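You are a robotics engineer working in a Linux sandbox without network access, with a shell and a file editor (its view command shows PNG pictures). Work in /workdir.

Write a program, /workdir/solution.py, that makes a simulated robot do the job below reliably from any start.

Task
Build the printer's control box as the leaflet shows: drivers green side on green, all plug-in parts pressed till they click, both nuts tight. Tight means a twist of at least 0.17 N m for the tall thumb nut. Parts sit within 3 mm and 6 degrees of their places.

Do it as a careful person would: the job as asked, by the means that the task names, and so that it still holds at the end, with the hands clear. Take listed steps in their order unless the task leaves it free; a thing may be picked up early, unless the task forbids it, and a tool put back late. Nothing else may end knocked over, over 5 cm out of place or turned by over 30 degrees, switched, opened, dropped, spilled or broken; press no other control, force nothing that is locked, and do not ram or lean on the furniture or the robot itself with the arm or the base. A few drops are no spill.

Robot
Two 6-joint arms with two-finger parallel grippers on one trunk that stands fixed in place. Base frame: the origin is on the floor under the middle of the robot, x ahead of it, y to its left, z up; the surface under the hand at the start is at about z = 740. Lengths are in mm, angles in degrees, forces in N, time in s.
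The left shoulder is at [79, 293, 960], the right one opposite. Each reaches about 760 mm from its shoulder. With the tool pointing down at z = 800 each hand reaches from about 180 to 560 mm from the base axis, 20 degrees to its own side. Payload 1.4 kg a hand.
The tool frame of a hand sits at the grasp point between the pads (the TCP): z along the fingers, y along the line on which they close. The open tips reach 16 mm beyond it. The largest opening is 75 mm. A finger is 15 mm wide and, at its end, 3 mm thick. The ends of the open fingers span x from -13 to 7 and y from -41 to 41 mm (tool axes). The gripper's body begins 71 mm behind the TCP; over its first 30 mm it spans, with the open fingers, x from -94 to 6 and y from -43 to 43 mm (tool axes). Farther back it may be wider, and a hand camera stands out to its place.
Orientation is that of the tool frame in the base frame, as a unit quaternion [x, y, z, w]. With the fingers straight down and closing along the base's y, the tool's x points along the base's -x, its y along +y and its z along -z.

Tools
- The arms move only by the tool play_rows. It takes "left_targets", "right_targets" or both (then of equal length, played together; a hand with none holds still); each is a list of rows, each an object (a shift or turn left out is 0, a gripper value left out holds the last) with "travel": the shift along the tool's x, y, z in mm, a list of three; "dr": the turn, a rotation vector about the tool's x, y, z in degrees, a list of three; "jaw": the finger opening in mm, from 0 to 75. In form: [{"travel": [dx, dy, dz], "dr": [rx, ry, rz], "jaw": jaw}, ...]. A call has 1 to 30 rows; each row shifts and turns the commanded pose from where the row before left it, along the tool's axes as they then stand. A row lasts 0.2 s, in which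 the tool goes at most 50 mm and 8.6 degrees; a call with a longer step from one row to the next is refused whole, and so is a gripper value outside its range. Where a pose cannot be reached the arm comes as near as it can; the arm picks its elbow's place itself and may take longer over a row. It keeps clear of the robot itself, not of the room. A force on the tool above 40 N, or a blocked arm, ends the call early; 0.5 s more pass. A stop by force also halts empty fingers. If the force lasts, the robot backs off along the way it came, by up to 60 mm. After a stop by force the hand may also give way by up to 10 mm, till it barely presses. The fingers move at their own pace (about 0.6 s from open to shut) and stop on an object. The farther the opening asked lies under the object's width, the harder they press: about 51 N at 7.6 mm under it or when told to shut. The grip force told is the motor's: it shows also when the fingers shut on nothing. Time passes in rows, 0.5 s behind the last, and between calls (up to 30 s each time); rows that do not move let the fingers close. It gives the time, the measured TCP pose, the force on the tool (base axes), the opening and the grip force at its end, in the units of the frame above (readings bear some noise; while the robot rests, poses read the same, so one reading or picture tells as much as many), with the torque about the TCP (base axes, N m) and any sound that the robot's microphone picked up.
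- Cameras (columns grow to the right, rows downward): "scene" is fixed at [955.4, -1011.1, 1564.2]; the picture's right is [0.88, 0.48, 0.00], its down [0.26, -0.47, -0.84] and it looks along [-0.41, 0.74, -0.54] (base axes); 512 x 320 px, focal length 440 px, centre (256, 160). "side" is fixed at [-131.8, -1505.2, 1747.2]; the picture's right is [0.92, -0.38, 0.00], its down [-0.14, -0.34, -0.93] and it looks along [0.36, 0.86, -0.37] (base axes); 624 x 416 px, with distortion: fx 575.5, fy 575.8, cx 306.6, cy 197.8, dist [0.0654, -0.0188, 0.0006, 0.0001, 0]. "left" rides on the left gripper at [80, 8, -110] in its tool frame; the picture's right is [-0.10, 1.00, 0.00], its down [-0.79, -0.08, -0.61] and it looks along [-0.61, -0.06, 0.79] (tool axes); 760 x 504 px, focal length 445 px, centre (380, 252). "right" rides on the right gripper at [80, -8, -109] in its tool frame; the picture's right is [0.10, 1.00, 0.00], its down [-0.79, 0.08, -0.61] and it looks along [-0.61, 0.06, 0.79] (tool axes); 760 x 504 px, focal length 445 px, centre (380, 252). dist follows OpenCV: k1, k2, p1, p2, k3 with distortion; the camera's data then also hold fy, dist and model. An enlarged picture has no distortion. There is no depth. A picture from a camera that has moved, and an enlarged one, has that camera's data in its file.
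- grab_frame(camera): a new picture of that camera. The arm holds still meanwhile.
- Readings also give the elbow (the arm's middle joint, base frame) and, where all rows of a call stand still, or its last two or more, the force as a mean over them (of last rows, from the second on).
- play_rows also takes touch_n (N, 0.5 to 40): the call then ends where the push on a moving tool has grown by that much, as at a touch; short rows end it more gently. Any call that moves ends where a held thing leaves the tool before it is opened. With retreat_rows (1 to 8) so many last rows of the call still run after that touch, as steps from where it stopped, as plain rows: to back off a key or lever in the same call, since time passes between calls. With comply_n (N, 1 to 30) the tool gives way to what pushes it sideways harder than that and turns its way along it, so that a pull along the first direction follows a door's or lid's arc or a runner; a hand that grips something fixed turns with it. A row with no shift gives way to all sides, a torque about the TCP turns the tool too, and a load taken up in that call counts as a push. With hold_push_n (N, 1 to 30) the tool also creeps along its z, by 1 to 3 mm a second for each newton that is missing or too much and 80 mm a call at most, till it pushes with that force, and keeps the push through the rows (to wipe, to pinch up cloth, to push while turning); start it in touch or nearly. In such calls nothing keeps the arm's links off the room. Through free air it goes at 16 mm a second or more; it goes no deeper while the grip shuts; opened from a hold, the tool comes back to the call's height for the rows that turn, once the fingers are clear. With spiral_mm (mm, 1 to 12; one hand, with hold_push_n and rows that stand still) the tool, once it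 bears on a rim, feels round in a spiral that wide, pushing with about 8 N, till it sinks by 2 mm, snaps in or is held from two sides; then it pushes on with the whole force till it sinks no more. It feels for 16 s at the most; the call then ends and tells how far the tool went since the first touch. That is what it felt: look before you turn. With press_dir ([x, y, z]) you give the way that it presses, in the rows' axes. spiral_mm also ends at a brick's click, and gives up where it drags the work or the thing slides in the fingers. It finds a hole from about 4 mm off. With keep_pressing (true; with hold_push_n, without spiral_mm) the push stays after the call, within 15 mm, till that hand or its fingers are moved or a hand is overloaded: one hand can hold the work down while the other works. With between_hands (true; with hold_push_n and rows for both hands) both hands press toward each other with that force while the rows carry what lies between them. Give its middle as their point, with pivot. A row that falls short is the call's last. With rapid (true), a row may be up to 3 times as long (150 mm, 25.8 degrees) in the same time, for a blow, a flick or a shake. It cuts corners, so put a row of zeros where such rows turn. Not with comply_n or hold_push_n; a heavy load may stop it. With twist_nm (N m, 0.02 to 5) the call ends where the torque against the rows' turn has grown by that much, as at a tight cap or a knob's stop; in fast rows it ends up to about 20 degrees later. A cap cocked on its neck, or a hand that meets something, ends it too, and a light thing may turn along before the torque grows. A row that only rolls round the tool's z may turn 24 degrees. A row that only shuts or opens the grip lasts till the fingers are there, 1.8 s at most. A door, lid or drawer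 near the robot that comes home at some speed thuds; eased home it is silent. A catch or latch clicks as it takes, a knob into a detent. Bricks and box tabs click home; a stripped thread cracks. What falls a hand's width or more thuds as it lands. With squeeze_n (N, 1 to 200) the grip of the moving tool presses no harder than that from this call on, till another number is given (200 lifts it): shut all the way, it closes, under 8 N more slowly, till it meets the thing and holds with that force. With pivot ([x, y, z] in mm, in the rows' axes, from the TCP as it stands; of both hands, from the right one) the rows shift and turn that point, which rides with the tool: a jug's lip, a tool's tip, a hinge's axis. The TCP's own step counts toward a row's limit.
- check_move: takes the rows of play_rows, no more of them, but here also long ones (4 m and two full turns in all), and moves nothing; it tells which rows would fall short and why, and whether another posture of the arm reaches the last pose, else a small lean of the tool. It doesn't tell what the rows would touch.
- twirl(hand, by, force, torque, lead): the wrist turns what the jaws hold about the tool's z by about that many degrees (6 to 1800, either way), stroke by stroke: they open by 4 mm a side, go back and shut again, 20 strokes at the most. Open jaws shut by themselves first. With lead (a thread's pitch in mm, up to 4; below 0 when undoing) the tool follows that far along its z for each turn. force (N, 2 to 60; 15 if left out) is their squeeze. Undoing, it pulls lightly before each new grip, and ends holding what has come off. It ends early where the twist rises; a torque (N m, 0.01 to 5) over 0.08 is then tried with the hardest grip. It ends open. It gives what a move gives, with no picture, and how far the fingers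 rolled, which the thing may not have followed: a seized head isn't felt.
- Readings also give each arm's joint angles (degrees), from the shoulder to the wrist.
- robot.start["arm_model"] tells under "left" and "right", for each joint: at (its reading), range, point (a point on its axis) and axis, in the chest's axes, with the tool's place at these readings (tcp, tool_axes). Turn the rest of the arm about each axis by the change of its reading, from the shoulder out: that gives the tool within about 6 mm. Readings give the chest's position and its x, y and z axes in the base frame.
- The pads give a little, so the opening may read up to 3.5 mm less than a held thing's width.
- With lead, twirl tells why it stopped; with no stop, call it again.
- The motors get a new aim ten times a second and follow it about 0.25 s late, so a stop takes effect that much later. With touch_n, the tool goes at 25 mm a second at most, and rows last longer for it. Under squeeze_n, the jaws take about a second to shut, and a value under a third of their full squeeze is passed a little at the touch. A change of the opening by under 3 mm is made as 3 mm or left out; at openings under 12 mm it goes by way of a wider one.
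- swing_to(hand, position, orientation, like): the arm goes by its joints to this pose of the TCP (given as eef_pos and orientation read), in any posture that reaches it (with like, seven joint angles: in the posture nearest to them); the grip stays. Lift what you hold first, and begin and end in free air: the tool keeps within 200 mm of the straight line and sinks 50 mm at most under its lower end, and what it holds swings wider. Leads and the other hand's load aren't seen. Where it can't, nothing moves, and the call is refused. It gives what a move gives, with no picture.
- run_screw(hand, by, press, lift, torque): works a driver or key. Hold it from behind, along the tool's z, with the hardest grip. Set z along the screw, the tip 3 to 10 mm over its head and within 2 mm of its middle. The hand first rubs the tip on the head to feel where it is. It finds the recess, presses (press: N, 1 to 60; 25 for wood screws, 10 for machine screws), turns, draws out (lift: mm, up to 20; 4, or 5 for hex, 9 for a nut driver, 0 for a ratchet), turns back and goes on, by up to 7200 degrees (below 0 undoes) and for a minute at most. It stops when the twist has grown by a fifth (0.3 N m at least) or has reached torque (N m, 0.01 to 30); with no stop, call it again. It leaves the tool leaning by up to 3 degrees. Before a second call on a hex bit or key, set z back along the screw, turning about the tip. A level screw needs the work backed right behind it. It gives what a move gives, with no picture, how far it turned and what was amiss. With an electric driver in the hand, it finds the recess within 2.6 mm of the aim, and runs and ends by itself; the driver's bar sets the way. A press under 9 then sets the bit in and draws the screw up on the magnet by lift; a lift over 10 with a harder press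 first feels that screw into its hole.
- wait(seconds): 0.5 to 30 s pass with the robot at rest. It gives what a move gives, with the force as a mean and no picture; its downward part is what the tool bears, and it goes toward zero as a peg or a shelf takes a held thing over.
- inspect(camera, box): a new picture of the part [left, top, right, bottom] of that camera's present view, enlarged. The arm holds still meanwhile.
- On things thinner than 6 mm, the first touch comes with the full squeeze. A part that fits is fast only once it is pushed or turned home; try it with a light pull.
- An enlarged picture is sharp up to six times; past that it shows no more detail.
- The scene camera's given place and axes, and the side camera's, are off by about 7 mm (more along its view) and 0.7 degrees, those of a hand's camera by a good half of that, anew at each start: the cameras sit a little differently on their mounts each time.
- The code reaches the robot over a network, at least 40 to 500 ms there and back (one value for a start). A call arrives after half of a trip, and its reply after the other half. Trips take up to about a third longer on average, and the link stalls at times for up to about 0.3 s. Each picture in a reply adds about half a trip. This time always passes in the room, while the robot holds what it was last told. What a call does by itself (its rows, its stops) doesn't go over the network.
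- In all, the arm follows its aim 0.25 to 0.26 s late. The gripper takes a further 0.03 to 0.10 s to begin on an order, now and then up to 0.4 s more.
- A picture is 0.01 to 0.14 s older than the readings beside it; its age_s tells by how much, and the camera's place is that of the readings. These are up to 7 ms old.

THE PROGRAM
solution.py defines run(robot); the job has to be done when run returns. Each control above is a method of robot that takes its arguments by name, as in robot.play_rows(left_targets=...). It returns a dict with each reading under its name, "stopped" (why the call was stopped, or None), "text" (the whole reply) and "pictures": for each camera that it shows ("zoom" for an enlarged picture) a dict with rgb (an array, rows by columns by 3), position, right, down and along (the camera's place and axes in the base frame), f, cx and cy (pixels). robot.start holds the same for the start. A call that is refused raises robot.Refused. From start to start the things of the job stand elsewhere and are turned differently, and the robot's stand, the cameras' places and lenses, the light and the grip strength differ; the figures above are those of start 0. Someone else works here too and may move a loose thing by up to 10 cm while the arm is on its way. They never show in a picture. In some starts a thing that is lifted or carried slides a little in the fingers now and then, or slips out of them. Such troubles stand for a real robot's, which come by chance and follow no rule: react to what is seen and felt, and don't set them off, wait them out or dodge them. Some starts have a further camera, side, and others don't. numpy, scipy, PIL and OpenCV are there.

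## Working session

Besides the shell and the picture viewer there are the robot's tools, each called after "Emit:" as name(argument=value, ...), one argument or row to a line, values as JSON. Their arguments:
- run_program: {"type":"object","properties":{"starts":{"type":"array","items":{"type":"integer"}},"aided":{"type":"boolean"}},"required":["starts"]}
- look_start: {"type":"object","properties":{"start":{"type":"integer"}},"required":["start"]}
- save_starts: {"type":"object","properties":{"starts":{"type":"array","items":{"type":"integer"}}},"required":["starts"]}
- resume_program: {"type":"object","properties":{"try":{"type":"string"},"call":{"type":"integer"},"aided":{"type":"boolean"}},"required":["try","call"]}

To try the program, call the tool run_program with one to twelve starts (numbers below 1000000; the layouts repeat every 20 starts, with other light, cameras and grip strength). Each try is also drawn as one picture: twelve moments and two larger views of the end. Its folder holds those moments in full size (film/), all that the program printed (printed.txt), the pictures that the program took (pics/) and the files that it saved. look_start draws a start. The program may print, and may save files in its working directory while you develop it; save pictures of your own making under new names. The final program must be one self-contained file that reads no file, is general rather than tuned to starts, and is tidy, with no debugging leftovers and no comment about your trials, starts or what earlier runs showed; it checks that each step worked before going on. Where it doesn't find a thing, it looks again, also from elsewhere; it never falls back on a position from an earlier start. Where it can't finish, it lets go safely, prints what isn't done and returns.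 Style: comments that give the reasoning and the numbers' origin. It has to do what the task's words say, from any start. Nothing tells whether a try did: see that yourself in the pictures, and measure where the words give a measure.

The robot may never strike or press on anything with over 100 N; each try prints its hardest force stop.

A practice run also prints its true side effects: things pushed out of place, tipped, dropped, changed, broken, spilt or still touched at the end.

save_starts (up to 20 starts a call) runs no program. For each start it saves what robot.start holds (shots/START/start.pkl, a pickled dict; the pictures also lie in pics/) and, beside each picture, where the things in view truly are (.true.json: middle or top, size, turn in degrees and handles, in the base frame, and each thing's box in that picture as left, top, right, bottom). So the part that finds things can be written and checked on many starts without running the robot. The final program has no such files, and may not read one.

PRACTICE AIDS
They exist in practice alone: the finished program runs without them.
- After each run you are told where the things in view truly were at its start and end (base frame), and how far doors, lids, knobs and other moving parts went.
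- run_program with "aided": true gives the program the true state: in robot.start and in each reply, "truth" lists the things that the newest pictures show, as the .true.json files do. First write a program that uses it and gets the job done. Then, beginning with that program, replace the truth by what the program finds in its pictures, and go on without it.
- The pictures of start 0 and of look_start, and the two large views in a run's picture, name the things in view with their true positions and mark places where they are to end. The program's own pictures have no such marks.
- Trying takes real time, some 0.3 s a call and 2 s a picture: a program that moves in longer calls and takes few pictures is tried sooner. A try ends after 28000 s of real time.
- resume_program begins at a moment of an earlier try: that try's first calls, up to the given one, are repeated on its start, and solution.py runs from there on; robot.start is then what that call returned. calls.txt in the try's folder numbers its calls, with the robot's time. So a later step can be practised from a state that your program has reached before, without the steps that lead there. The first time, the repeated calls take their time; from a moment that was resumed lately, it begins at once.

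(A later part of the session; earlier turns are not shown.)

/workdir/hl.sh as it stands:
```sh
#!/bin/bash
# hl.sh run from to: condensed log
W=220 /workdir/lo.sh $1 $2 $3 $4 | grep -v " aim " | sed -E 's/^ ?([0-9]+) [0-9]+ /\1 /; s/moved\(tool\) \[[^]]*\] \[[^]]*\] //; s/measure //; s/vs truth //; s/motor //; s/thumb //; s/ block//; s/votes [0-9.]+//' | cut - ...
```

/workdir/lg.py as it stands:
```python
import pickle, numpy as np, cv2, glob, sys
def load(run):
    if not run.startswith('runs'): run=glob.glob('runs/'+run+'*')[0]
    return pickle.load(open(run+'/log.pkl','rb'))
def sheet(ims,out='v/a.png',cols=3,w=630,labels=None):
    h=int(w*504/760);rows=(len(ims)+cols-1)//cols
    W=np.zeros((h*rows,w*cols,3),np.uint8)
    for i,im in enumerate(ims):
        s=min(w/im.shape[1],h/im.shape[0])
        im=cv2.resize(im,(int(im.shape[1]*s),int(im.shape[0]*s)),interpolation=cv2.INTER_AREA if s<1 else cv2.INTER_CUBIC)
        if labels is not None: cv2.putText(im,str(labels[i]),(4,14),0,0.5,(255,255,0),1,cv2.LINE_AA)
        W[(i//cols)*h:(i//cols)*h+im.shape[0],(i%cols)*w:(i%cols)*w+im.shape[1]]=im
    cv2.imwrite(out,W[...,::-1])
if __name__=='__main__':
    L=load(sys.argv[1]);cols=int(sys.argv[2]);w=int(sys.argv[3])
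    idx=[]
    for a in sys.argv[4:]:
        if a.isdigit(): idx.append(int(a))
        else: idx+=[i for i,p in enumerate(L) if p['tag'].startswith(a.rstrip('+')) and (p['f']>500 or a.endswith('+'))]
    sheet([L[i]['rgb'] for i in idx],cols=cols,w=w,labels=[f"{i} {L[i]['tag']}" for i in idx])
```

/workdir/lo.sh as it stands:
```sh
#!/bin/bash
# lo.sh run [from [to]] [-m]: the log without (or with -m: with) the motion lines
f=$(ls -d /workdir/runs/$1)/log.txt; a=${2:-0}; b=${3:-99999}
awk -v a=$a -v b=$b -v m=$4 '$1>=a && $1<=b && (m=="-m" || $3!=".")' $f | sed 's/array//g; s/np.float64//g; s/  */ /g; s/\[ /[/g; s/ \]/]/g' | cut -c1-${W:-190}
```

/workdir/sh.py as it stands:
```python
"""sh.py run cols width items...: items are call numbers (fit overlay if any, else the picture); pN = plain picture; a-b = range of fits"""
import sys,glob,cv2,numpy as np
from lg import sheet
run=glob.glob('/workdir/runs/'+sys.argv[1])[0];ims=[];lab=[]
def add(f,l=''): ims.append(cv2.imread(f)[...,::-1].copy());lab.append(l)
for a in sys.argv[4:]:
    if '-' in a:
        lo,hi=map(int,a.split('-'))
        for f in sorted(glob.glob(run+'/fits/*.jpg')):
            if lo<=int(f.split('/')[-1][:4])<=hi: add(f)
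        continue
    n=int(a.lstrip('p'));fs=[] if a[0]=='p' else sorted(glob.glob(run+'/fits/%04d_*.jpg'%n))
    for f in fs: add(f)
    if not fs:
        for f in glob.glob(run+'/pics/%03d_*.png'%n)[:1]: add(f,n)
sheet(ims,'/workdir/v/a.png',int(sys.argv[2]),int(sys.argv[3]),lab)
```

```bash
cd /workdir && ./hl.sh 024_start11 602 972 | grep -E "pick|pass|hold.* pad|TROUB|peck|identify" | cut -c1-95; python sh.py 024_start0 4 450 p574 p585 614 629 p659 659 p695 852 
```

```text
602 pick fuse 43.6 right [306.9 -197.1 743.7] w19 pad[0. -2.2 8.] a-90
620 holding w19 pad[0. -4.5 8.2] a-90 finish inf onward 42.6
620 pass 43.2 w5 pad[0.5 0. 0.1] a+150 [444.3 45.6 891.4] [-14.1 64.2 -75.3]
640 holding w5 pad[1.4 0.3 -0.5] a+149 finish inf onward 14.0
640 pass 16.9 w19 pad[0. 0. 9.] a+0 [416.3 -55.4 929.3] [6.3 -99.1 -12.1]
641 TROUBLE the fuse slipped in the left hand
646 identify r fuse OK [432.2 0.6 750.4] q0.63 a0.96 n118 low -2 [2.3 6.8 -2.6] yaw 39/38 tilt 
646 pick fuse 49.2 right [442.3 -0.2 740.4] w19 pad[-0. -2.3 1.] a+90
665 holding w19 pad[-0. -4.4 2.1] a+89 finish inf onward 48.8
665 pass 49.2 w5 pad[-0.1 0. 9.] a-15 [444.1 -73.6 880.5] [6.4 73.6 -67.4]
687 holding w5 pad[-0.2 0.3 10.7] a-17 finish 2.4 onward 57.8
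711 peck 0 fuse 0.3 5.8 off [0.3 0. 5.7] [-0.4 -0.3 -0.] 
722 peck 1 fuse 0.2 5.6 off [0.2 -0.1 5.6] [-0.1 0.1 -0.] 
740 TROUBLE the fuse has turned in the left hand
743 holding w5 pad[4.6 -1. 13.2] a-50 finish inf onward 40.6
743 pass 44.7 w5 pad[-0.3 0. 0.] a+165 [436.6 54.6 932.7] [-17.2 -85.8 -48.3]
745 TROUBLE the fuse has slid in the left hand
748 holding w5 pad[4.6 -1. 13.5] a-63 finish inf onward 36.8
748 pass 38.0 w5 pad[-0.5 0. 0.1] a+150 [443.6 57.3 930.2] [-5.4 -87.2 -48.7]
771 holding w5 pad[5.4 1. 12.3] a+41 finish inf onward 48.6
771 pass 50.0 w5 pad[0.7 0. 0.3] a+135 [434.4 50.2 897.4] [81.8 37.8 -43.3]
779 TROUBLE the fuse is not where it was
782 holding w5 pad[4.4 0.8 10.7] a+37 finish inf onward 66.6
782 pass 74.7 w5 pad[-0.9 0. 0.5] a+120 [430.8 -87. 946.2] [32.7 92.2 -20.8]
787 TROUBLE the fuse has slid in the right hand
791 holding w5 pad[-2.2 0.4 18.2] a+18 finish inf onward 43.0
791 pass 43.4 w5 pad[-0.7 0. 0.3] a+135 [449.6 33.5 901.8] [26.4 92. -28.9]
804 TROUBLE the fuse is not where it was
807 holding w5 pad[-2.6 -0. 16.9] a+19 finish inf onward 53.0
807 pass 53.6 w5 pad[-0.7 0. 0.3] a+135 [433.6 25.9 896.7] [21.7 96.6 -13.9]
820 TROUBLE the fuse is not where it was
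823 holding w5 pad[-2.9 -0.1 16.4] a+19 finish inf onward 56.8
823 pass 58.5 w19 pad[0. -0.5 0.1] a+150 [447.8 79.8 953.1] [3. 99.9 -4.1]
844 holding w19 pad[0.4 0.2 0.] a+152 finish inf onward 45.5
844 pass 53.5 w5 pad[-0.1 0. 9.] a-15 [398.2 37.2 987.9] [69.7 -71.4 -7.1]
865 holding w5 pad[-0.6 0.1 9.7] a-15 finish 3.1 onward 59.5
891 TROUBLE the fuse has turned in the right hand
894 holding w5 pad[2.7 0.1 12.7] a-63 finish inf onward 40.7
894 pass 42.9 w5 pad[-0.5 0. 0.1] a+150 [422.3 14.5 966.8] [-5.5 87.2 -48.6]
908 TROUBLE the fuse is not where it was
911 holding w5 pad[2.8 0.6 12.5] a-64 finish inf onward 51.9
911 pass 54.6 w5 pad[-0.5 0. 0.1] a+150 [411.1 -23.1 1003.4] [-24. 84.7 -47.5]
922 TROUBLE the fuse is not where it was
925 holding w5 pad[1.8 0.8 12.6] a-63 finish inf onward 56.8
925 pass 58.3 w19 pad[0. -0.3 0.] a-165 [426.5 18.2 896.9] [-29.4 60.7 -73.8]
937 TROUBLE the fuse is not where it was
940 holding w5 pad[0.8 0.9 12.6] a-62 finish inf onward 63.7
940 pass 65.4 w19 pad[0. 0.5 0.1] a+150 [437.6 -89.4 952.] [-16.1 75.9 -63.1]
949 TROUBLE the fuse is not where it was
962 identify r fuse OK [404. -315. 750.4] q0.65 a0.91 n81 low 3 [3.8 0.5 -5.7] yaw -159/0 tilt 
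962 pick fuse 67.9 right [404.8 -314.5 753.3] w19 pad[-3.3 1.1 9.9] a+34
967 TROUBLE the fuse is turned otherwise than it seemed
967 pick fuse 50.5 right [413.1 -314.6 754.3] w5 pad[-0.9 0. 0.5] a+120
972 TROUBLE the fuse is turned otherwise than it seemed
```

View /workdir/v/a.png

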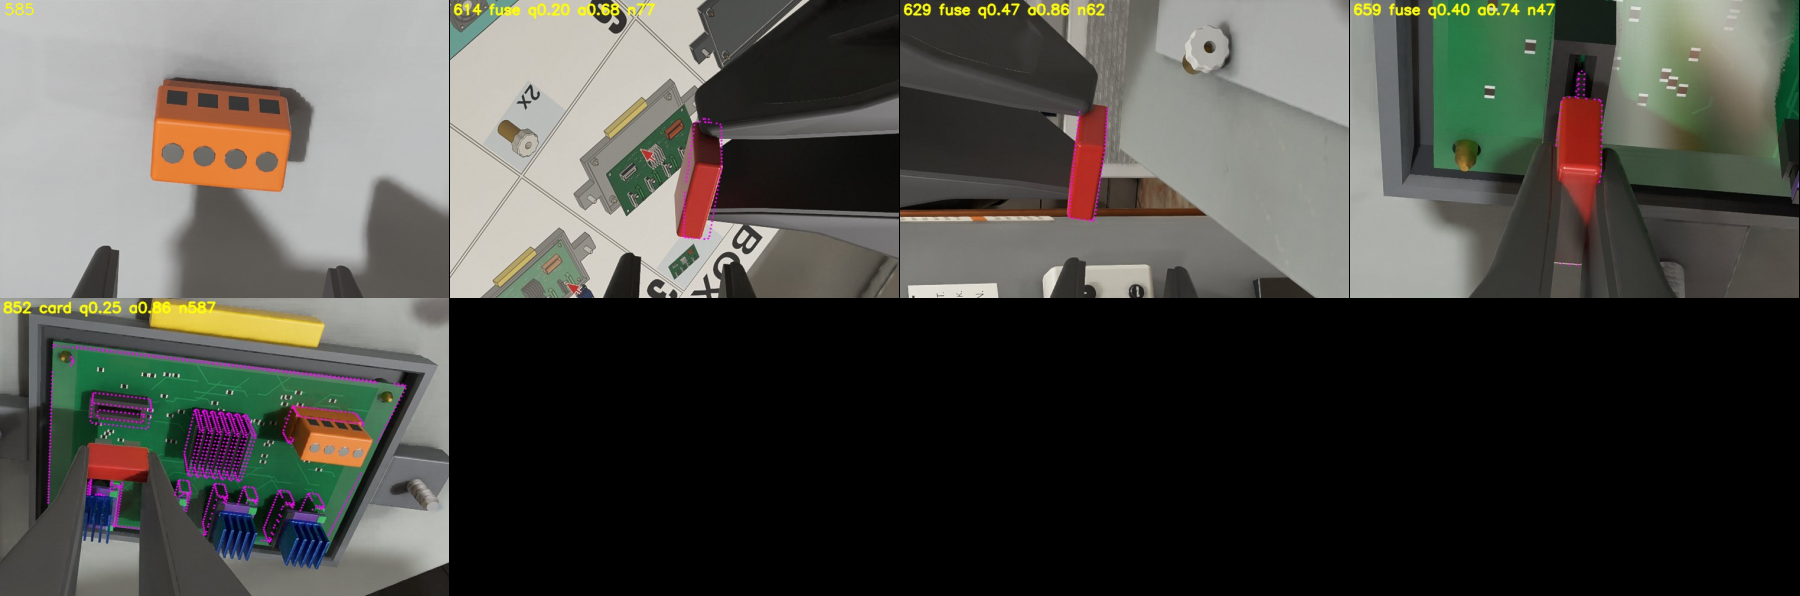

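```bash
cd /workdir && ./hl.sh 024_start14 573 708 | grep -v " card " | cut -c1-105; W=200 ./lo.sh 024_start14 678 681 -m; python sh.py 024_start14 4 450 600-628 650 665 671 | tail -1
```

```text
573 l driver OK q0.46 a0.88 n620 [-2.4 1.9 -1.8] yaw 36/36 tilt 1/0 v1.56
573 sits driver 0.4 0.6 [0.2 0.2 0.3] [0.3 -0.5 -0.]
573 == checkpoint 573 done 5
573 pick terminal 20.8 right [317.2 -292.5 745.9] w22 pad[-0. -1.1 -0.] a-120
578 r terminal OK q0.55 a0.94 n232 [2.9 -0. -2.3] yaw -65/114 tilt 90/90 
581 TROUBLE the right hand does not get to the terminal
581 pick terminal 21.7 right [318.9 -293. 748.7] w22 pad[-0. -0.6 9.5] a-75
584 r terminal OK q0.66 a0.97 n214 [-2.3 -1.7 -1.2] yaw -65/114 tilt 89/90 
586 r terminal OK q0.50 a0.94 n259 [-1.7 -1.4 -1.] yaw -65/114 tilt 90/90 
589 r terminal OK q0.48 a0.94 n252 [-2.2 -1.1 -0.9] yaw -65/114 tilt 91/90 
597 holding w22 pad[0.1 -2.8 11.3] a-75 finish inf onward 21.0
597 pass 22.1 w11 pad[0. 0. 0.] a+135 [447.3 68.2 920.2] [95.5 27.9 -9.6]
604 l terminal OK q0.40 a0.69 n235 [1.7 -1.6 -3.5] yaw -96/87 tilt 76/75 
607 l terminal OK q0.34 a0.75 n221 [0.6 -3.3 -4.5] yaw -95/87 tilt 76/75 
610 l terminal OK q0.28 a0.67 n218 [0.4 -3.2 -4.4] yaw -98/87 tilt 77/75 
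620 holding w11 pad[0. -0.4 0.9] a+137 finish inf onward 10.0
620 pass 11.6 w22 pad[0. 0. 9.5] a+0 [371.8 -17.1 901.1] [-31.1 -77.2 -55.4]
622 TROUBLE the terminal has slid in the left hand
625 holding w11 pad[-3.4 -0.5 -1.4] a+122 finish inf onward 10.7
625 pass 11.1 w22 pad[0. 0. 9.5] a+0 [444.9 22.4 893.8] [-6.7 -72. -69.1]
628 TROUBLE the terminal has slid in the left hand
631 holding w11 pad[2.1 0.7 -1.8] a+115 finish inf onward 10.0
631 pass 10.6 w22 pad[0. 0. 9.5] a+0 [421.5 88.1 885.2] [8.3 -57.8 -81.2]
640 TROUBLE the right hand does not get to the terminal
643 holding w11 pad[2.3 0.5 -1.8] a+115 finish inf onward 17.0
643 pass 19.3 w22 pad[0. 0. 9.5] a+0 [398.4 42. 976.1] [-19.5 -70.2 -68.5]
650 r terminal BAD q0.12 a0.68 n194 [4.1 -0.1 1.5] yaw 84/141 tilt 70/88 
652 r terminal BAD q0.14 a0.74 n163 [1.5 2. 1.9] yaw 85/141 tilt 70/88 
653 TROUBLE the terminal is not where it was
656 holding w11 pad[2. 0.4 -1.9] a+115 finish inf onward 24.4
656 pass 25.6 w11 pad[0. 0. 9.5] a-15 [419.8 -13.6 928.3] [-8.4 -82.1 -56.5]
665 r terminal OK q0.27 a0.63 n189 [-0. -3. 3.1] yaw 97/124 tilt 62/79 
668 r terminal OK q0.27 a0.71 n189 [1.8 -1.3 3.7] yaw 98/124 tilt 63/79 
671 r terminal OK q0.34 a0.84 n201 [1.6 1.5 3.2] yaw 100/124 tilt 62/79 
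677 TROUBLE the right hand missed the terminal
680 holding w11 pad[5.6 0.7 -1.9] a+116 finish inf onward 27.4
680 pass 28.8 w11 pad[0. 0. 9.5] a-15 [417.3 74.6 935.3] [-17.3 -73.3 -65.8]
681 TROUBLE the right hand was stopped: stopped in row 4 (right hand): the force on the tool passed its l
684 holding w11 pad[5. 0.7 -1.9] a+116 finish inf onward 28.0
684 pass 29.2 w11 pad[0. 0. 9.5] a-15 [429.5 59.1 909.2] [43.1 -79.9 -41.9]
692 r terminal OK q0.31 a0.72 n205 [0.5 -2.4 4.4] yaw 144/166 tilt 69/81 
695 r terminal OK q0.30 a0.79 n209 [0. -0. 4.6] yaw 146/166 tilt 70/81 
698 r terminal OK q0.39 a0.84 n194 [-0.3 1.6 4.8] yaw 146/166 tilt 70/81 
704 TROUBLE the right hand missed the terminal
707 TROUBLE the right hand was stopped: stopped in row 4 (right hand): the force on the tool passed its l
 678 1543 . l 4 d [21.4 -6.1 -11.1] at [410.8 -27.4 966.] F [-5.7 -23.5 -1.4] w 10.1 
 679 1544 . l 3 d [-0. -0. 0.] at [410.8 -27.4 966.] F [-4.6 -23.3 -2.9] w 10.1 
 680 1544 holding w11 pad[5.6 0.7 -1.9] a+116 finish inf onward 27.4
 680 1544 pass 28.8 w11 pad[0. 0. 9.5] a-15 [417.3 74.6 935.3] [-17.3 -73.3 -65.8]
 681 1548 . r 19 d [170.5 -180.9 -244.9] at [390.7 -75.5 974.2] F [0.3 0.2 -1.5] w 17.6 stopped in row 4 (right hand): the force on the tool passed its limit at 51 N (the readings are from after the s
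 681 1548 TROUBLE the right hand was stopped: stopped in row 4 (right hand): the force on the tool passed its limit at 51 N (the readings are from after the stop) (hand on the other arm); the commande
```

View /workdir/v/a.png

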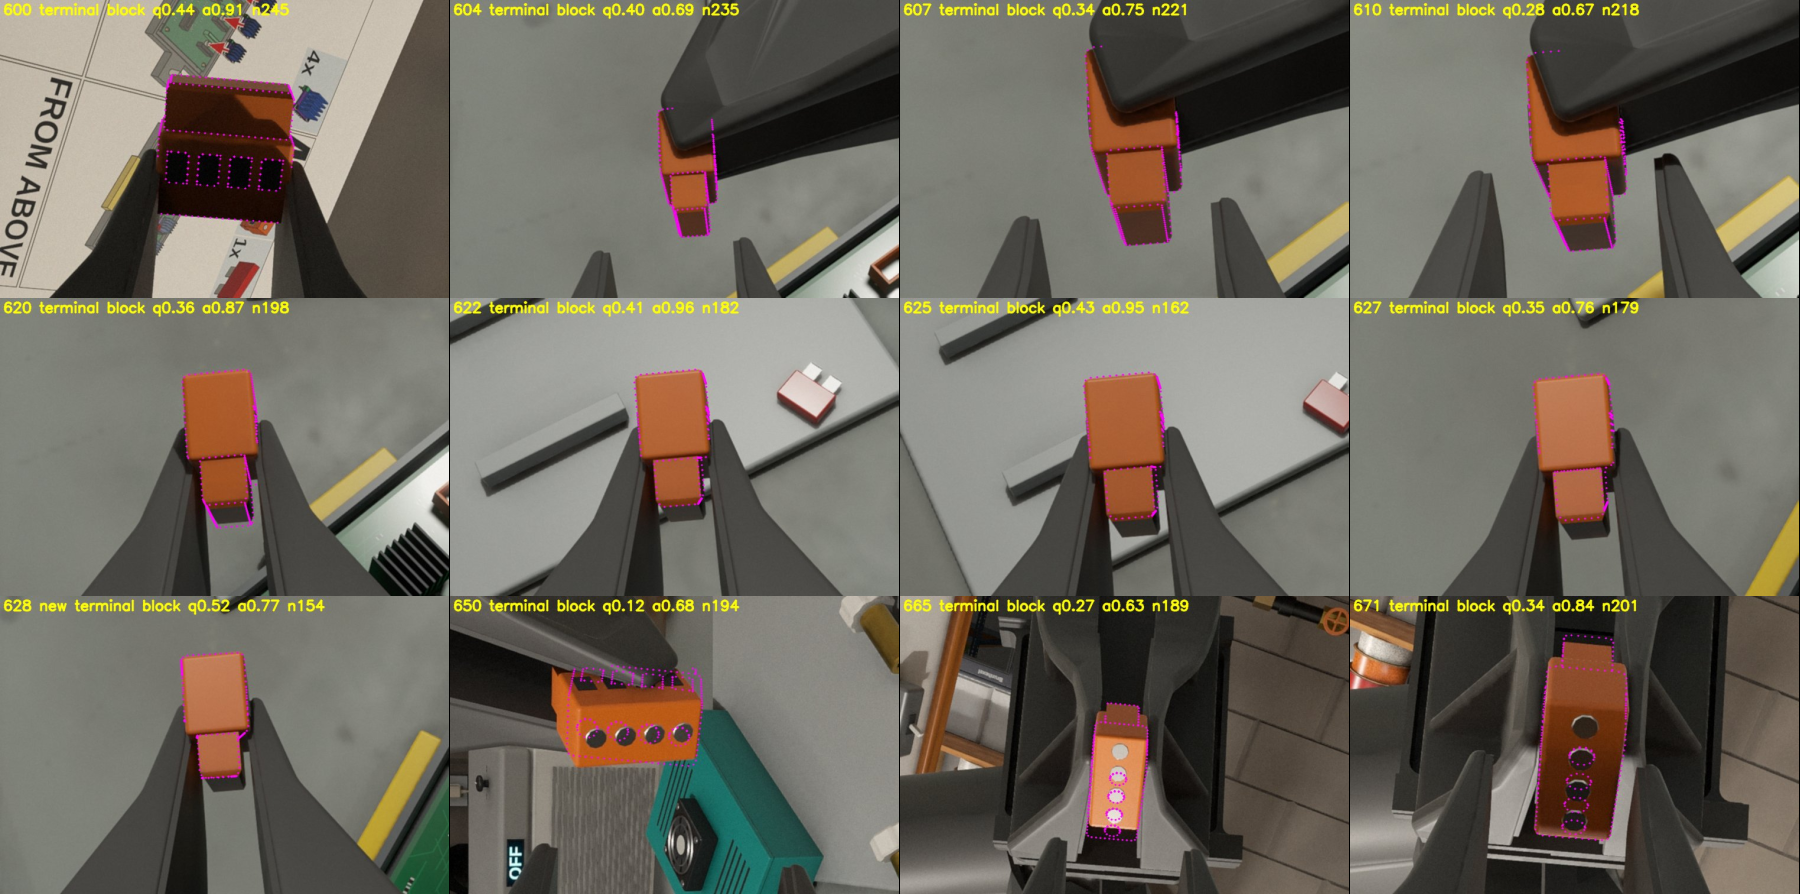

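```bash
cd /workdir && ls && wc -l src/*.py && cat mk.sh && cat ex/j1.py && cat src/10_geometry.py src/20_arm.py
```

```text
all.txt
bak_ctx7a
cks.py
dev.py
devtail.py
ed.py
ev.py
ev2.py
ex
fake.py
hl.sh
kin_test.py
lg.py
lo.sh
lst.py
mk.sh
models_dev.py
mont.py
mt.py
mt2.py
mt3.py
off.py
pf.py
pics
pq.py
rect.py
rs.sh
runs
sh.py
shots
smoke.py
solution.py
src
st.py
start0
stg.py
truths.py
v
    85 src/10_geometry.py
   113 src/20_arm.py
   109 src/30_shape.py
   336 src/40_vision.py
   225 src/50_parts.py
   298 src/60_hand.py
   190 src/70_search.py
   231 src/80_plan.py
   297 src/85_skills.py
   270 src/90_job.py
  2154 total
#!/bin/bash
# mk.sh [experiment]: builds solution.py from src (+ harness + experiment)
cd /workdir
if [ -z "$1" ]; then cat src/*.py | grep -v '#D$' > solution.py; else cat src/*.py devtail.py "$@" > solution.py; fi
python -m pyflakes solution.py 2>/dev/null | head; python -c "import ast;ast.parse(open('solution.py').read())"
class Late(BaseException): pass
class TooLate(BaseException): pass
REAL, PER = 9500, 900
_call1 = Bench.call
def _call2(self, control, **a):
    if _tm.time() - _D['t0'] > REAL and not _D.get('over'): _D['over'] = True; raise TooLate
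    if self.readings['time_s'] > _D.get('limit', 1e9): _D['limit'] = 1e9; raise Late
    return _call1(self, control, **a)
Bench.call = _call2
_att = Job.attempt
def _att2(self, step, *a):
    _D['limit'] = self.bench.readings['time_s'] + PER
    try: return _att(self, step, *a)
    except (Late, Exception) as e:
        L('SKIP', repr(e), _tb.format_exc() if not isinstance(e, (Late, Trouble)) else ''); _print0('SKIP', self.done, repr(e)[:80])
        if step.__name__ != 'install' or not a[0].small: raise TooLate
        _D['limit'] = 1e9; self.clear_hands(); b = self.bench
        for p in b.built: p.lost = False
        b.parts = [p for p in b.parts if not p.lost]
    finally: _D['limit'] = 1e9
Job.attempt = _att2
def print(*a):
    if str(a[0]).startswith('Trouble'): _D['tr'] = _D.get('tr', 0) + 1
    else: _print0(*a)
_run0 = run
def run(robot):
    _D['robot'] = robot
    try: _run0(robot)
    except TooLate: _print0('cut')
    except Exception as e: L('CRASH', _tb.format_exc()); _print0('CRASH', repr(e)[:100])
    _print0('troubles', _D.get('tr', 0), 'real', round(_tm.time() - _D['t0']), 'cpu', round(_tm.process_time()))
import contextlib
import functools
import itertools

import cv2
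import numpy as np
from numpy.linalg import inv, norm
from scipy.optimize import least_squares
from scipy.spatial import ConvexHull
from scipy.spatial.transform import Rotation


# ---------------------------------------------------------------------------
# Poses: 4 x 4 matrices, millimetres and degrees
# ---------------------------------------------------------------------------

X, Y, Z = np.eye(3)


def unit(v):
    return np.asarray(v, float) / max(norm(v), 1e-9)


def turn(vector):
    """Rotation matrix of a rotation vector."""
    return cv2.Rodrigues(np.radians(np.asarray(vector, float)))[0]


def turn_of(R):
    """Rotation vector of a rotation matrix or pose."""
    return Rotation.from_matrix(R[:3, :3]).as_rotvec(degrees=True)


def pose(R=None, at=(0, 0, 0)):
    T = np.eye(4)
    if R is not None:
        T[:3, :3] = R[:3, :3]
    T[:3, 3] = at
    return T


def shift(at):
    return pose(None, at)


def spin(vector):
    return pose(turn(vector))


def carry(T, points):
    return np.asarray(points, float) @ T[:3, :3].T + T[:3, 3]


def stack(turns, places):
    poses = np.tile(np.eye(4), (len(turns), 1, 1))
    poses[:, :3, :3], poses[:, :3, 3] = turns, places
    return poses


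def carry_each(poses, points):
    return points @ np.swapaxes(poses[..., :3, :3], -1, -2) + poses[..., None, :3, 3]


def angle(a, b):
    return np.degrees(np.arccos(np.clip(unit(a) @ unit(b), -1, 1)))


def align(a, b):
    """The smallest rotation that takes direction a to direction b."""
    return turn(unit(np.cross(a, b)) * angle(a, b))


def heading(v):
    return np.degrees(np.arctan2(v[1], v[0]))


def blend(A, B, share):
    """The pose that lies this share of the way from A to B."""
    return pose(A[:3, :3] @ turn(share * turn_of(inv(A) @ B)),
                A[:3, 3] + share * (B[:3, 3] - A[:3, 3]))


def gap(A, B):
    """Distance and angle between two poses."""
    return norm(A[:3, 3] - B[:3, 3]), norm(turn_of(inv(A) @ B))


# ---------------------------------------------------------------------------
# Kinematics
# ---------------------------------------------------------------------------

TABLE = 740
DOWN = np.diag([-1.0, 1.0, -1.0])
# The arms stand on a plate. This is its upper front edge (x, z), with the margin that check_move shows.
PLATE = 160, 885
# Between them rises a mast; the hands and wrists keep this far from the base's axis.
MAST = 150


class Arm:
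    """One arm, with the lengths and ranges of robot.start["arm_model"]; side is 1 (left) or -1.

    The readings miss the true pose by some degrees. That is taken as an offset in each joint
    and a shift of the arm's foot, which calibrate() finds from pictures.
    """

    SHOULDER, UPPER, FORE, KINK, WRIST = 20, 264, 245, 60, 74
    TOOL = np.array([44, 0, 166.3])
    # The elbow stays 20 degrees (8 mm) short of straight and the fifth joint 15 short of its ends,
    # since the tool is hard to steer there. The first joint keeps the arm ahead of the mast.
    LOW = np.array([-85, -88, 34, -88, 17, -118])
    HIGH = np.array([78, 118, 175, 88, 163, 118])
    # The outermost points of the gripper's body, camera and wrist.
    HULL = np.array([[x, side * y, z] for side in (1, -1) for x, y, z in (
        (-94, 43, -65), (6, 43, -71), (98, 23, -100), (-74, 30, -190), (-14, 30, -190))])

    def __init__(self, side):
        self.side, self.foot = side, np.array([60, 300 * side, 960.0])
        self.offsets, self.foot_shift = np.zeros(6), np.zeros(3)

    def forward(self, q):
        """The pose that is read at these joint angles."""
        R, at = np.eye(3), self.foot
        for vector, link in ((-self.side * q[0] * Z, self.SHOULDER * X), (q[1] * Y, self.UPPER * Z),
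                             ((q[2] - 90) * Y, self.FORE * X + self.KINK * Z), (q[3] * Y, self.WRIST * X)):
            R = R @ turn(vector)
            at = at + R @ link
        R = R @ turn(self.side * (q[4] - 90) * Z) @ turn(-self.side * q[5] * X) @ turn(90 * Y)
        return pose(R, at + R @ self.TOOL)

    def inverse(self, T):
        """Joint angles for a read pose, or a stack of them; beyond reach the elbow comes out straight."""
        wrist = T[..., :3, 3] - T[..., :3, :3] @ self.TOOL - self.foot
        swing = np.arctan2(wrist[..., 1], wrist[..., 0])
        out = np.stack([np.cos(swing), np.sin(swing), 0 * swing], -1)
        y, z = (((v * out).sum(-1), (v * np.cross(Z, out)).sum(-1), v[..., 2])
                for v in (T[..., :3, 1], T[..., :3, 2]))
        yaw = np.arcsin(np.clip(z[1], -1, 1))
        pitch = (np.arctan2(-z[2], z[0]) + np.pi / 2) % (2 * np.pi) - np.pi / 2
        cos, sin = np.cos(pitch), np.sin(pitch)
        roll = np.arctan2(sin * y[0] + cos * y[2], np.cos(yaw) * y[1] - np.sin(yaw) * (cos * y[0] - sin * y[2]))
        far = (wrist * out).sum(-1) - self.SHOULDER - self.WRIST * cos
        high = wrist[..., 2] + self.WRIST * sin
        a, b, c = self.UPPER, np.hypot(self.FORE, self.KINK), np.hypot(far, high)
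        lean = np.arctan2(far, high) - np.arccos(np.clip((a * a + c * c - b * b) / (2 * a * c), -1, 1))
        bend = np.arccos(np.clip((c * c - a * a - b * b) / (2 * a * b), -1, 1)) + np.arctan2(self.KINK, self.FORE)
        return np.degrees(np.stack([-self.side * swing, lean, bend, pitch - lean - bend + np.pi / 2,
                                    np.pi / 2 + self.side * yaw, -self.side * roll], -1))

    def true_pose(self, q):
        return shift(self.foot_shift) @ self.forward(q + self.offsets)

    def joints(self, T):
        """The joint readings at which the tool truly has pose T."""
        return self.inverse(shift(-self.foot_shift) @ T) - self.offsets

    def nearest(self, T):
        return np.clip(self.joints(T), self.LOW - [0, 0, 2, 0, 6, 0], self.HIGH + [0, 0, 0, 0, 6, 0])

    def placed(self, q, at):
        """The pose with the TCP at this point, and the tool standing to the arm's plane as at these joints."""
        T = self.true_pose(q)
        old, new = (turn(self.side * q[0] * Z) @ (point - self.foot) for point in (T[:3, 3], at))
        swing = heading(new) - np.degrees(np.arcsin(np.clip(old[1] / norm(new[:2]), -1, 1)))
        return pose(turn(swing * Z) @ T[:3, :3], at)

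    def room(self, T):
        """How many degrees the tightest joint has left at this true pose; below 0 it is out of reach.
        A degree is worth about 3 mm, and so the room before the plate and the mast counts too."""
        q, hull = self.joints(T), carry_each(T, self.HULL)
        stand = np.minimum((hull[..., ::2] - PLATE).max(-1), norm(hull[..., :2], axis=-1) - MAST).min(-1)
        return np.minimum(np.minimum(q - self.LOW, self.HIGH - q).min(-1), 6 + stand / 3)


def calibrate(sightings):
    """Fit both arms' errors to sightings (arm, joints, pose in the tool's frame) of one resting thing.

    Returns how far (mm) each sighting then lies from the others.
    """
    arms = list(dict.fromkeys(arm for arm, _, _ in sightings))
    arm, q, seen = sightings[0]
    start = arm.true_pose(q) @ seen

    def misses(x):
        thing, rows, doubts = start @ shift(x[:3]) @ spin(x[3:6]), [], []
        for arm, values in zip(arms, x[6:].reshape(-1, 9)):
            arm.offsets, arm.foot_shift = values[:6], values[6:]
            # The light wrist joints err most, and with the tool down the TCP is read within some mm.
            plain = pose(DOWN, arm.foot + [350, -100 * arm.side, -160])
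            doubts += [arm.offsets / [1, 1, 1, 4, 4, 4], (arm.true_pose(arm.inverse(plain)) - plain)[:3, 3] / 4]
        for arm, q, seen in sightings:
            off = inv(thing) @ arm.true_pose(q) @ seen
            rows.append(np.r_[off[:3, 3] / 1.2, turn_of(off) / 0.4])
        return np.concatenate(rows + doubts)

    x = least_squares(misses, np.zeros(6 + 9 * len(arms))).x
    x = least_squares(misses, x, loss='cauchy', f_scale=2).x
    return 1.2 * norm(misses(x)[:6 * len(sightings)].reshape(-1, 6)[:, :3], axis=1)
```

```bash
cd /workdir && cat src/60_hand.py
```

```text
# ---------------------------------------------------------------------------
# A hand: its motions and its camera
# ---------------------------------------------------------------------------

class Trouble(Exception):
    """A step has gone wrong; it may be tried again."""


class Part:
    """A thing that has been found, with its pose in the base frame and the grasps that failed on it."""

    def __init__(self, kind, T):
        self.kind, self.T = kind, T
        self.failed, self.lost, self.votes = [], False, 0

    def vote(self, found, view, blockers):
        """Which way round a part is shows only in a few colours, so all its pictures get a say."""
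        if self.kind.handed:
            self.votes += found.agreement - overlay(self.kind.shape, found.T @ flip(Z), view, blockers)[1]
            if self.votes < 0:
                self.votes, found.T = -self.votes, found.T @ flip(Z)

    @property
    def middle(self):
        return carry(self.T, self.kind.shape.middle)

    @property
    def corners(self):
        return carry(self.T, self.kind.bulk.corners)


class Bench:
    """The robot's latest readings, and what is known of the table."""

    def __init__(self, robot):
        self.robot, self.readings = robot, dict(robot.start)
        self.parts, self.built, self.heard = [], [], ''
        self.random = np.random.default_rng(0)
        self.hands = [Hand(self, 'left', 1), Hand(self, 'right', -1)]
        self.hands[0].other, self.hands[1].other = self.hands[1], self.hands[0]
        # Corners of the ground that is known to be free of tall things: at first that before the robot.
        self.ground = np.array([[100, -600], [100, 600], [480, 0]], float)

    def call(self, control, **arguments):
        try:
            reply = getattr(self.robot, control)(**arguments)
        except self.robot.Refused as refusal:
            raise Trouble(f'{control} was refused: {refusal}')
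        self.readings.update(reply)
        self.heard += ''.join(line for line in reply['text'].splitlines() if line.startswith('heard'))
        return reply

    def add(self, part):
        self.parts.append(part)
        self.ground = np.vstack([self.ground, part.corners[:, :2]])

    def build_in(self, part, T):
        part.T = T
        self.built.append(part)

    @property
    def top(self):
        """The box is told by its uppermost large part."""
        return [part for part in self.built if not part.kind.small][-1]

    def move(self, part, T):
        """Note a part's new pose; what has been built moves as one."""
        change = T @ inv(part.T)
        for other in self.built if part in self.built else [part]:
            other.T = change @ other.T

    def overstep(self, points):
        """How far points pass into the leaflet, which stands behind all parts and leans back by 20 degrees."""
        return (points[..., 0] - 0.36 * (points[..., 2] - TABLE)).max(-1) - self.ground[:, 0].max() - 20


# The tool's attitudes from which the camera is tried: any heading, and leaning up to 40 degrees.
ATTITUDES = np.array([turn(yaw * Z) @ turn(pitch * Y) @ turn(lean * X) @ DOWN for yaw in range(0, 360, 20)
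                      for pitch in (-40, -20, 0, 20, 40) for lean in (-20, 0, 20)])


class Hand:
    # The lowest point of hand and load travels this far above the table: over the parts and the bin's rim.
    TRAVEL = 95

    def __init__(self, bench, name, side):
        self.bench, self.name, self.arm = bench, name, Arm(side)
        self.load = self.hold = self.other = None
        self.rest = pose(DOWN, [250, 440 * side, 970])
        picture = bench.readings['pictures'][name]
        axes = Rotation.from_matrix(np.c_[picture['right'], picture['down'], picture['along']]).as_matrix()
        self.mount = inv(self.reading) @ pose(axes, picture['position'])
        self.white, self.f, self.size = white_of(picture['rgb']), picture['f'], np.array(picture['rgb'].shape[1::-1])

    def read(self, what):
        return self.bench.readings[f'{self.name}_{what}']

    @property
    def reading(self):
        return pose(Rotation.from_quat(self.read('orientation')).as_matrix(), self.read('eef_pos'))

    @property
    def q(self):
        """The joints, from the pose: that is told more finely than they are."""
        return self.arm.inverse(self.reading)

    @property
    def T(self):
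        return self.arm.true_pose(self.q)

    @property
    def downward(self):
        return (-self.T[2, :3]).tolist()

    @property
    def opening(self):
        return self.read('grip_width')

    @property
    def touching(self):
        """At rest in free air the force reads under 4 N."""
        return norm(self.read('contact_force')) > 6.5

    @property
    def extent(self):
        """The corners of the hand and its load, in the tool's frame."""
        corners = gripper(round(self.opening)).corners
        return np.vstack([corners, carry(inv(self.hold.T), self.load.kind.bulk.corners)]) if self.load else corners

    # --- Motion

    def act(self, control, **arguments):
        """One call to the robot, after which the load must still be between the fingers."""
        before = self.opening
        reply = self.bench.call(control, **arguments)
        if self.load:
            self.bench.move(self.load, self.T @ inv(self.hold.T))
            if self.opening < before - 1.5:
                raise Trouble(f'the {self.load.kind.name} slipped in the {self.name} hand')
        return reply

    def play(self, rows, **options):
        return self.act('play_rows', **{f'{self.name}_targets': rows}, **options)

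    def follow(self, path, pace=35, **options):
        """Move through true poses, at most pace mm a row. A still row at the end lets the soft arm come to rest.

        Tells whether a twist that was asked for has ended the move."""
        rows, here = [], self.reading
        for T in path:
            there = self.arm.forward(self.arm.nearest(T))
            distance, degrees = gap(here, there)
            n = int(max(distance / pace, degrees / 8)) + 1
            poses = [blend(here, there, i / n) for i in range(n + 1)]
            steps = [inv(a) @ b for a, b in zip(poses, poses[1:])]
            rows += [{'travel': step[:3, 3].tolist(), 'dr': turn_of(step).tolist()} for step in steps]
            here = there
        rows.append({})
        for first in range(0, len(rows), 30):
            stopped = self.play(rows[first:first + 30], **options)['stopped']
            if stopped and 'twist_nm' in options and 'torque' in stopped:
                return True
            if stopped:
                raise Trouble(f'the {self.name} hand was stopped: {stopped}')
        return False

    def settle(self, T, within=0.6, tries=4, pace=20):
        """Go straight to T. The soft joints leave the tool some millimetres off, so ask again for the rest."""
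        for _ in range(tries):
            distance, degrees = gap(self.T, T)
            if distance < within and degrees < 1.2 * within or self.touching:
                break
            self.follow([T], pace)

    def kept_out(self, T, extent):
        """T, raised to the travelling height or over the arms' plate, and drawn back from the leaflet as far as needed."""
        points = carry(T, extent)
        floor = np.interp(points[:, 0], (PLATE[0], PLATE[0] + 30), (PLATE[1] + 10, TABLE + self.TRAVEL))
        T = shift(max(0, (floor - points[:, 2]).max()) * Z) @ T
        return shift(-max(0, self.bench.overstep(carry(T, extent))) * X) @ T

    def travel(self, T):
        """Go anywhere: up, across and down. The TCP goes straight while the wrist turns joint by joint,
        which never runs into a joint's end. If the other hand is in the way, go round."""
        here, extent = self.T, self.extent
        own, other = gripper(round(self.opening)), gripper(round(self.other.opening))
        best = None
        for via in ([], [T @ shift(-90 * Z)], [self.rest, T @ shift(-90 * Z)]):
            ends, path = [self.kept_out(P, extent) for P in (here, *via, T)], []
            for A, B in zip(ends, ends[1:]):
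                a, b = self.arm.nearest(A), self.arm.nearest(B)
                for share in np.linspace(0, 1, int(max(np.abs(b - a).max() / 7, gap(A, B)[0] / 33)) + 2):
                    path.append(self.kept_out(self.arm.placed(a + share * (b - a), blend(A, B, share)[:3, 3]), extent))
            points = carry_each(inv(self.other.T) @ np.array(path), np.vstack([own.skin, extent]))
            clear = other.clearance(points.reshape(-1, 3)).min()
            if best is None or clear > best[0] + 5:
                best = clear, path
            if clear > 25:
                break
        self.follow(best[1] + [T])
        if max(gap(self.T, self.arm.true_pose(self.arm.nearest(T)))) > 25:
            self.untangle()
            raise Trouble(f'the {self.name} hand does not follow')

    def untangle(self):
        """Rows can't lead the arm out of a wrong posture. A swing by the joints can, but may sink by 50 mm."""
        if carry(self.T, self.extent)[:, 2].min() > TABLE + 80:
            self.act('swing_to', hand=self.name, position=self.rest[:3, 3].tolist(), orientation=[0, 1, 0, 0],
                     like=np.insert(self.arm.inverse(self.rest), 2, 0).tolist())

    def withdraw(self):
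        """Make room for the other hand. A load stays low over the table, in case it slips out."""
        T = pose(DOWN, [380, 330 * self.arm.side, 880]) if self.load else self.rest
        if gap(self.T, T)[0] > 30:
            self.travel(T)

    def set_jaws(self, opening):
        """Changes under 3 mm aren't made as asked, so they are left out."""
        if abs(opening - self.opening) >= 3:
            self.play([{'jaw': float(min(opening, 75))}])

    def shut(self, squeeze=200):
        self.play([{'jaw': 0}], squeeze_n=squeeze)

    # --- Camera

    @property
    def eye(self):
        return self.T @ self.mount

    def photo(self):
        return View(self.bench.call('grab_frame', camera=self.name)['pictures'][self.name], self.white)

    def zoom(self, points, margin):
        """An enlarged picture of these points (base frame), with a margin in mm."""
        points = carry(inv(self.eye), points)
        size, f = self.size, self.f
        pixels = points[:, :2] / np.maximum(points[:, 2:], 20) * f + size / 2
        low, high = (np.clip(a, 0, size) for a in (pixels.min(0), pixels.max(0)))
        half = size / 2 * np.clip(((high - low + 2 * margin * f / points[:, 2].mean()) / size).max(), 1 / 6, 1)
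        middle = np.clip((low + high) / 2, half, size - half)
        reply = self.bench.call('inspect', camera=self.name, box=np.r_[middle - half, middle + half].tolist())
        return View(reply['pictures']['zoom'], self.white)

    def blockers(self, part=None):
        """What may hide a part from this camera, as (shape, pose in the camera's frame)."""
        back = inv(self.eye)
        found = [(fingers(round(self.opening)), inv(self.mount))]
        if part and gap(self.other.T, part.T)[0] < 150:
            tool = part.T @ self.other.hold.T if part is self.other.load else self.other.T
            found.append((fingers(round(self.other.opening)), back @ tool))
        return found + [(other.kind.shape, back @ other.T) for other in self.bench.parts if part and other is not part
                        and norm(other.middle - part.middle) < other.kind.shape.radius + part.kind.shape.radius + 40]

    def locate(self, part, reach, doubt, views):
        """Fit a part near its last pose; reach (mm) and doubt (mm, degrees) say how far off that may be."""
        T, mm, degrees = inv(self.eye) @ part.T, np.full(3, doubt[0], float), np.full(3, doubt[1], float)
        if part in self.bench.built:
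            # The box stays flat on the table; the little that shows past the hood says nothing against that.
            mm[2], degrees[:2] = (0.1, 0.05) if self.load and self.load.kind is HOOD else (mm[2] / 2, 1)
        elif part is self.load and max(gap(part.kind.pinched(self.hold).T, self.hold.T)) < 3:
            # Between flat pads it can only slide along them and swing about the line on which they close.
            pinched = part.kind.pinched(self.hold).T
            T, across = inv(pinched @ self.mount), np.abs(pinched[:3, 1]) > 0.5
            mm[across], degrees[~across] = 0.3, 0.4
        if part.kind is NUT:
            degrees[2] = max(degrees[2], 5)
        return max((track(shape, T, views, self.blockers(part), reach, (mm, degrees)) for shape in part.kind.looks),
                   key=lambda found: found.score)

    def measure(self, part, reach, doubt, views=None):
        """Correct a part's pose from a picture. Tells whether the part shows there."""
        views = views or [self.zoom(part.corners, reach + 2)]
        return self.note(part, self.locate(part, reach, doubt, views), views[0], self.blockers(part))

    def note(self, part, found, view, blockers):
        if not part.kind.accepts(found):
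            return False
        part.vote(found, view, blockers)
        if part.kind is NUT:
            # Its turn about its own axis is ours to choose: as it was or, lying, with a grip's axis level.
            axes = (self.eye @ found.T)[:3, :3]
            lying = abs(axes[2, 2]) < 0.8 and part not in (self.load, self.other.load)
            found.T = found.T @ spin(heading((Z if lying else part.T[:3, 0]) @ axes) * Z)
        self.bench.move(part, self.eye @ found.T)
        if part is self.load:
            self.hold = Grasp(inv(self.mount @ found.T), self.hold.width, self.hold.depth)
        return True

    def viewpoints(self, target, distance, height=TRAVEL):
        """The safe poses in which the camera looks steeply at target, 15 degrees above its axis, over the fingers."""
        ray = self.mount[:3, :3] @ unit([0, -0.27, 1])
        turns = ATTITUDES[ATTITUDES[:, 2] @ ray < -0.68]
        poses = stack(turns, target - turns @ (self.mount[:3, 3] + distance * ray))
        points = carry_each(poses, self.extent)
        return poses[(self.arm.room(poses) > 6) & (points[..., 2].min(1) > TABLE + height) & (self.bench.overstep(points) < 0)]
```

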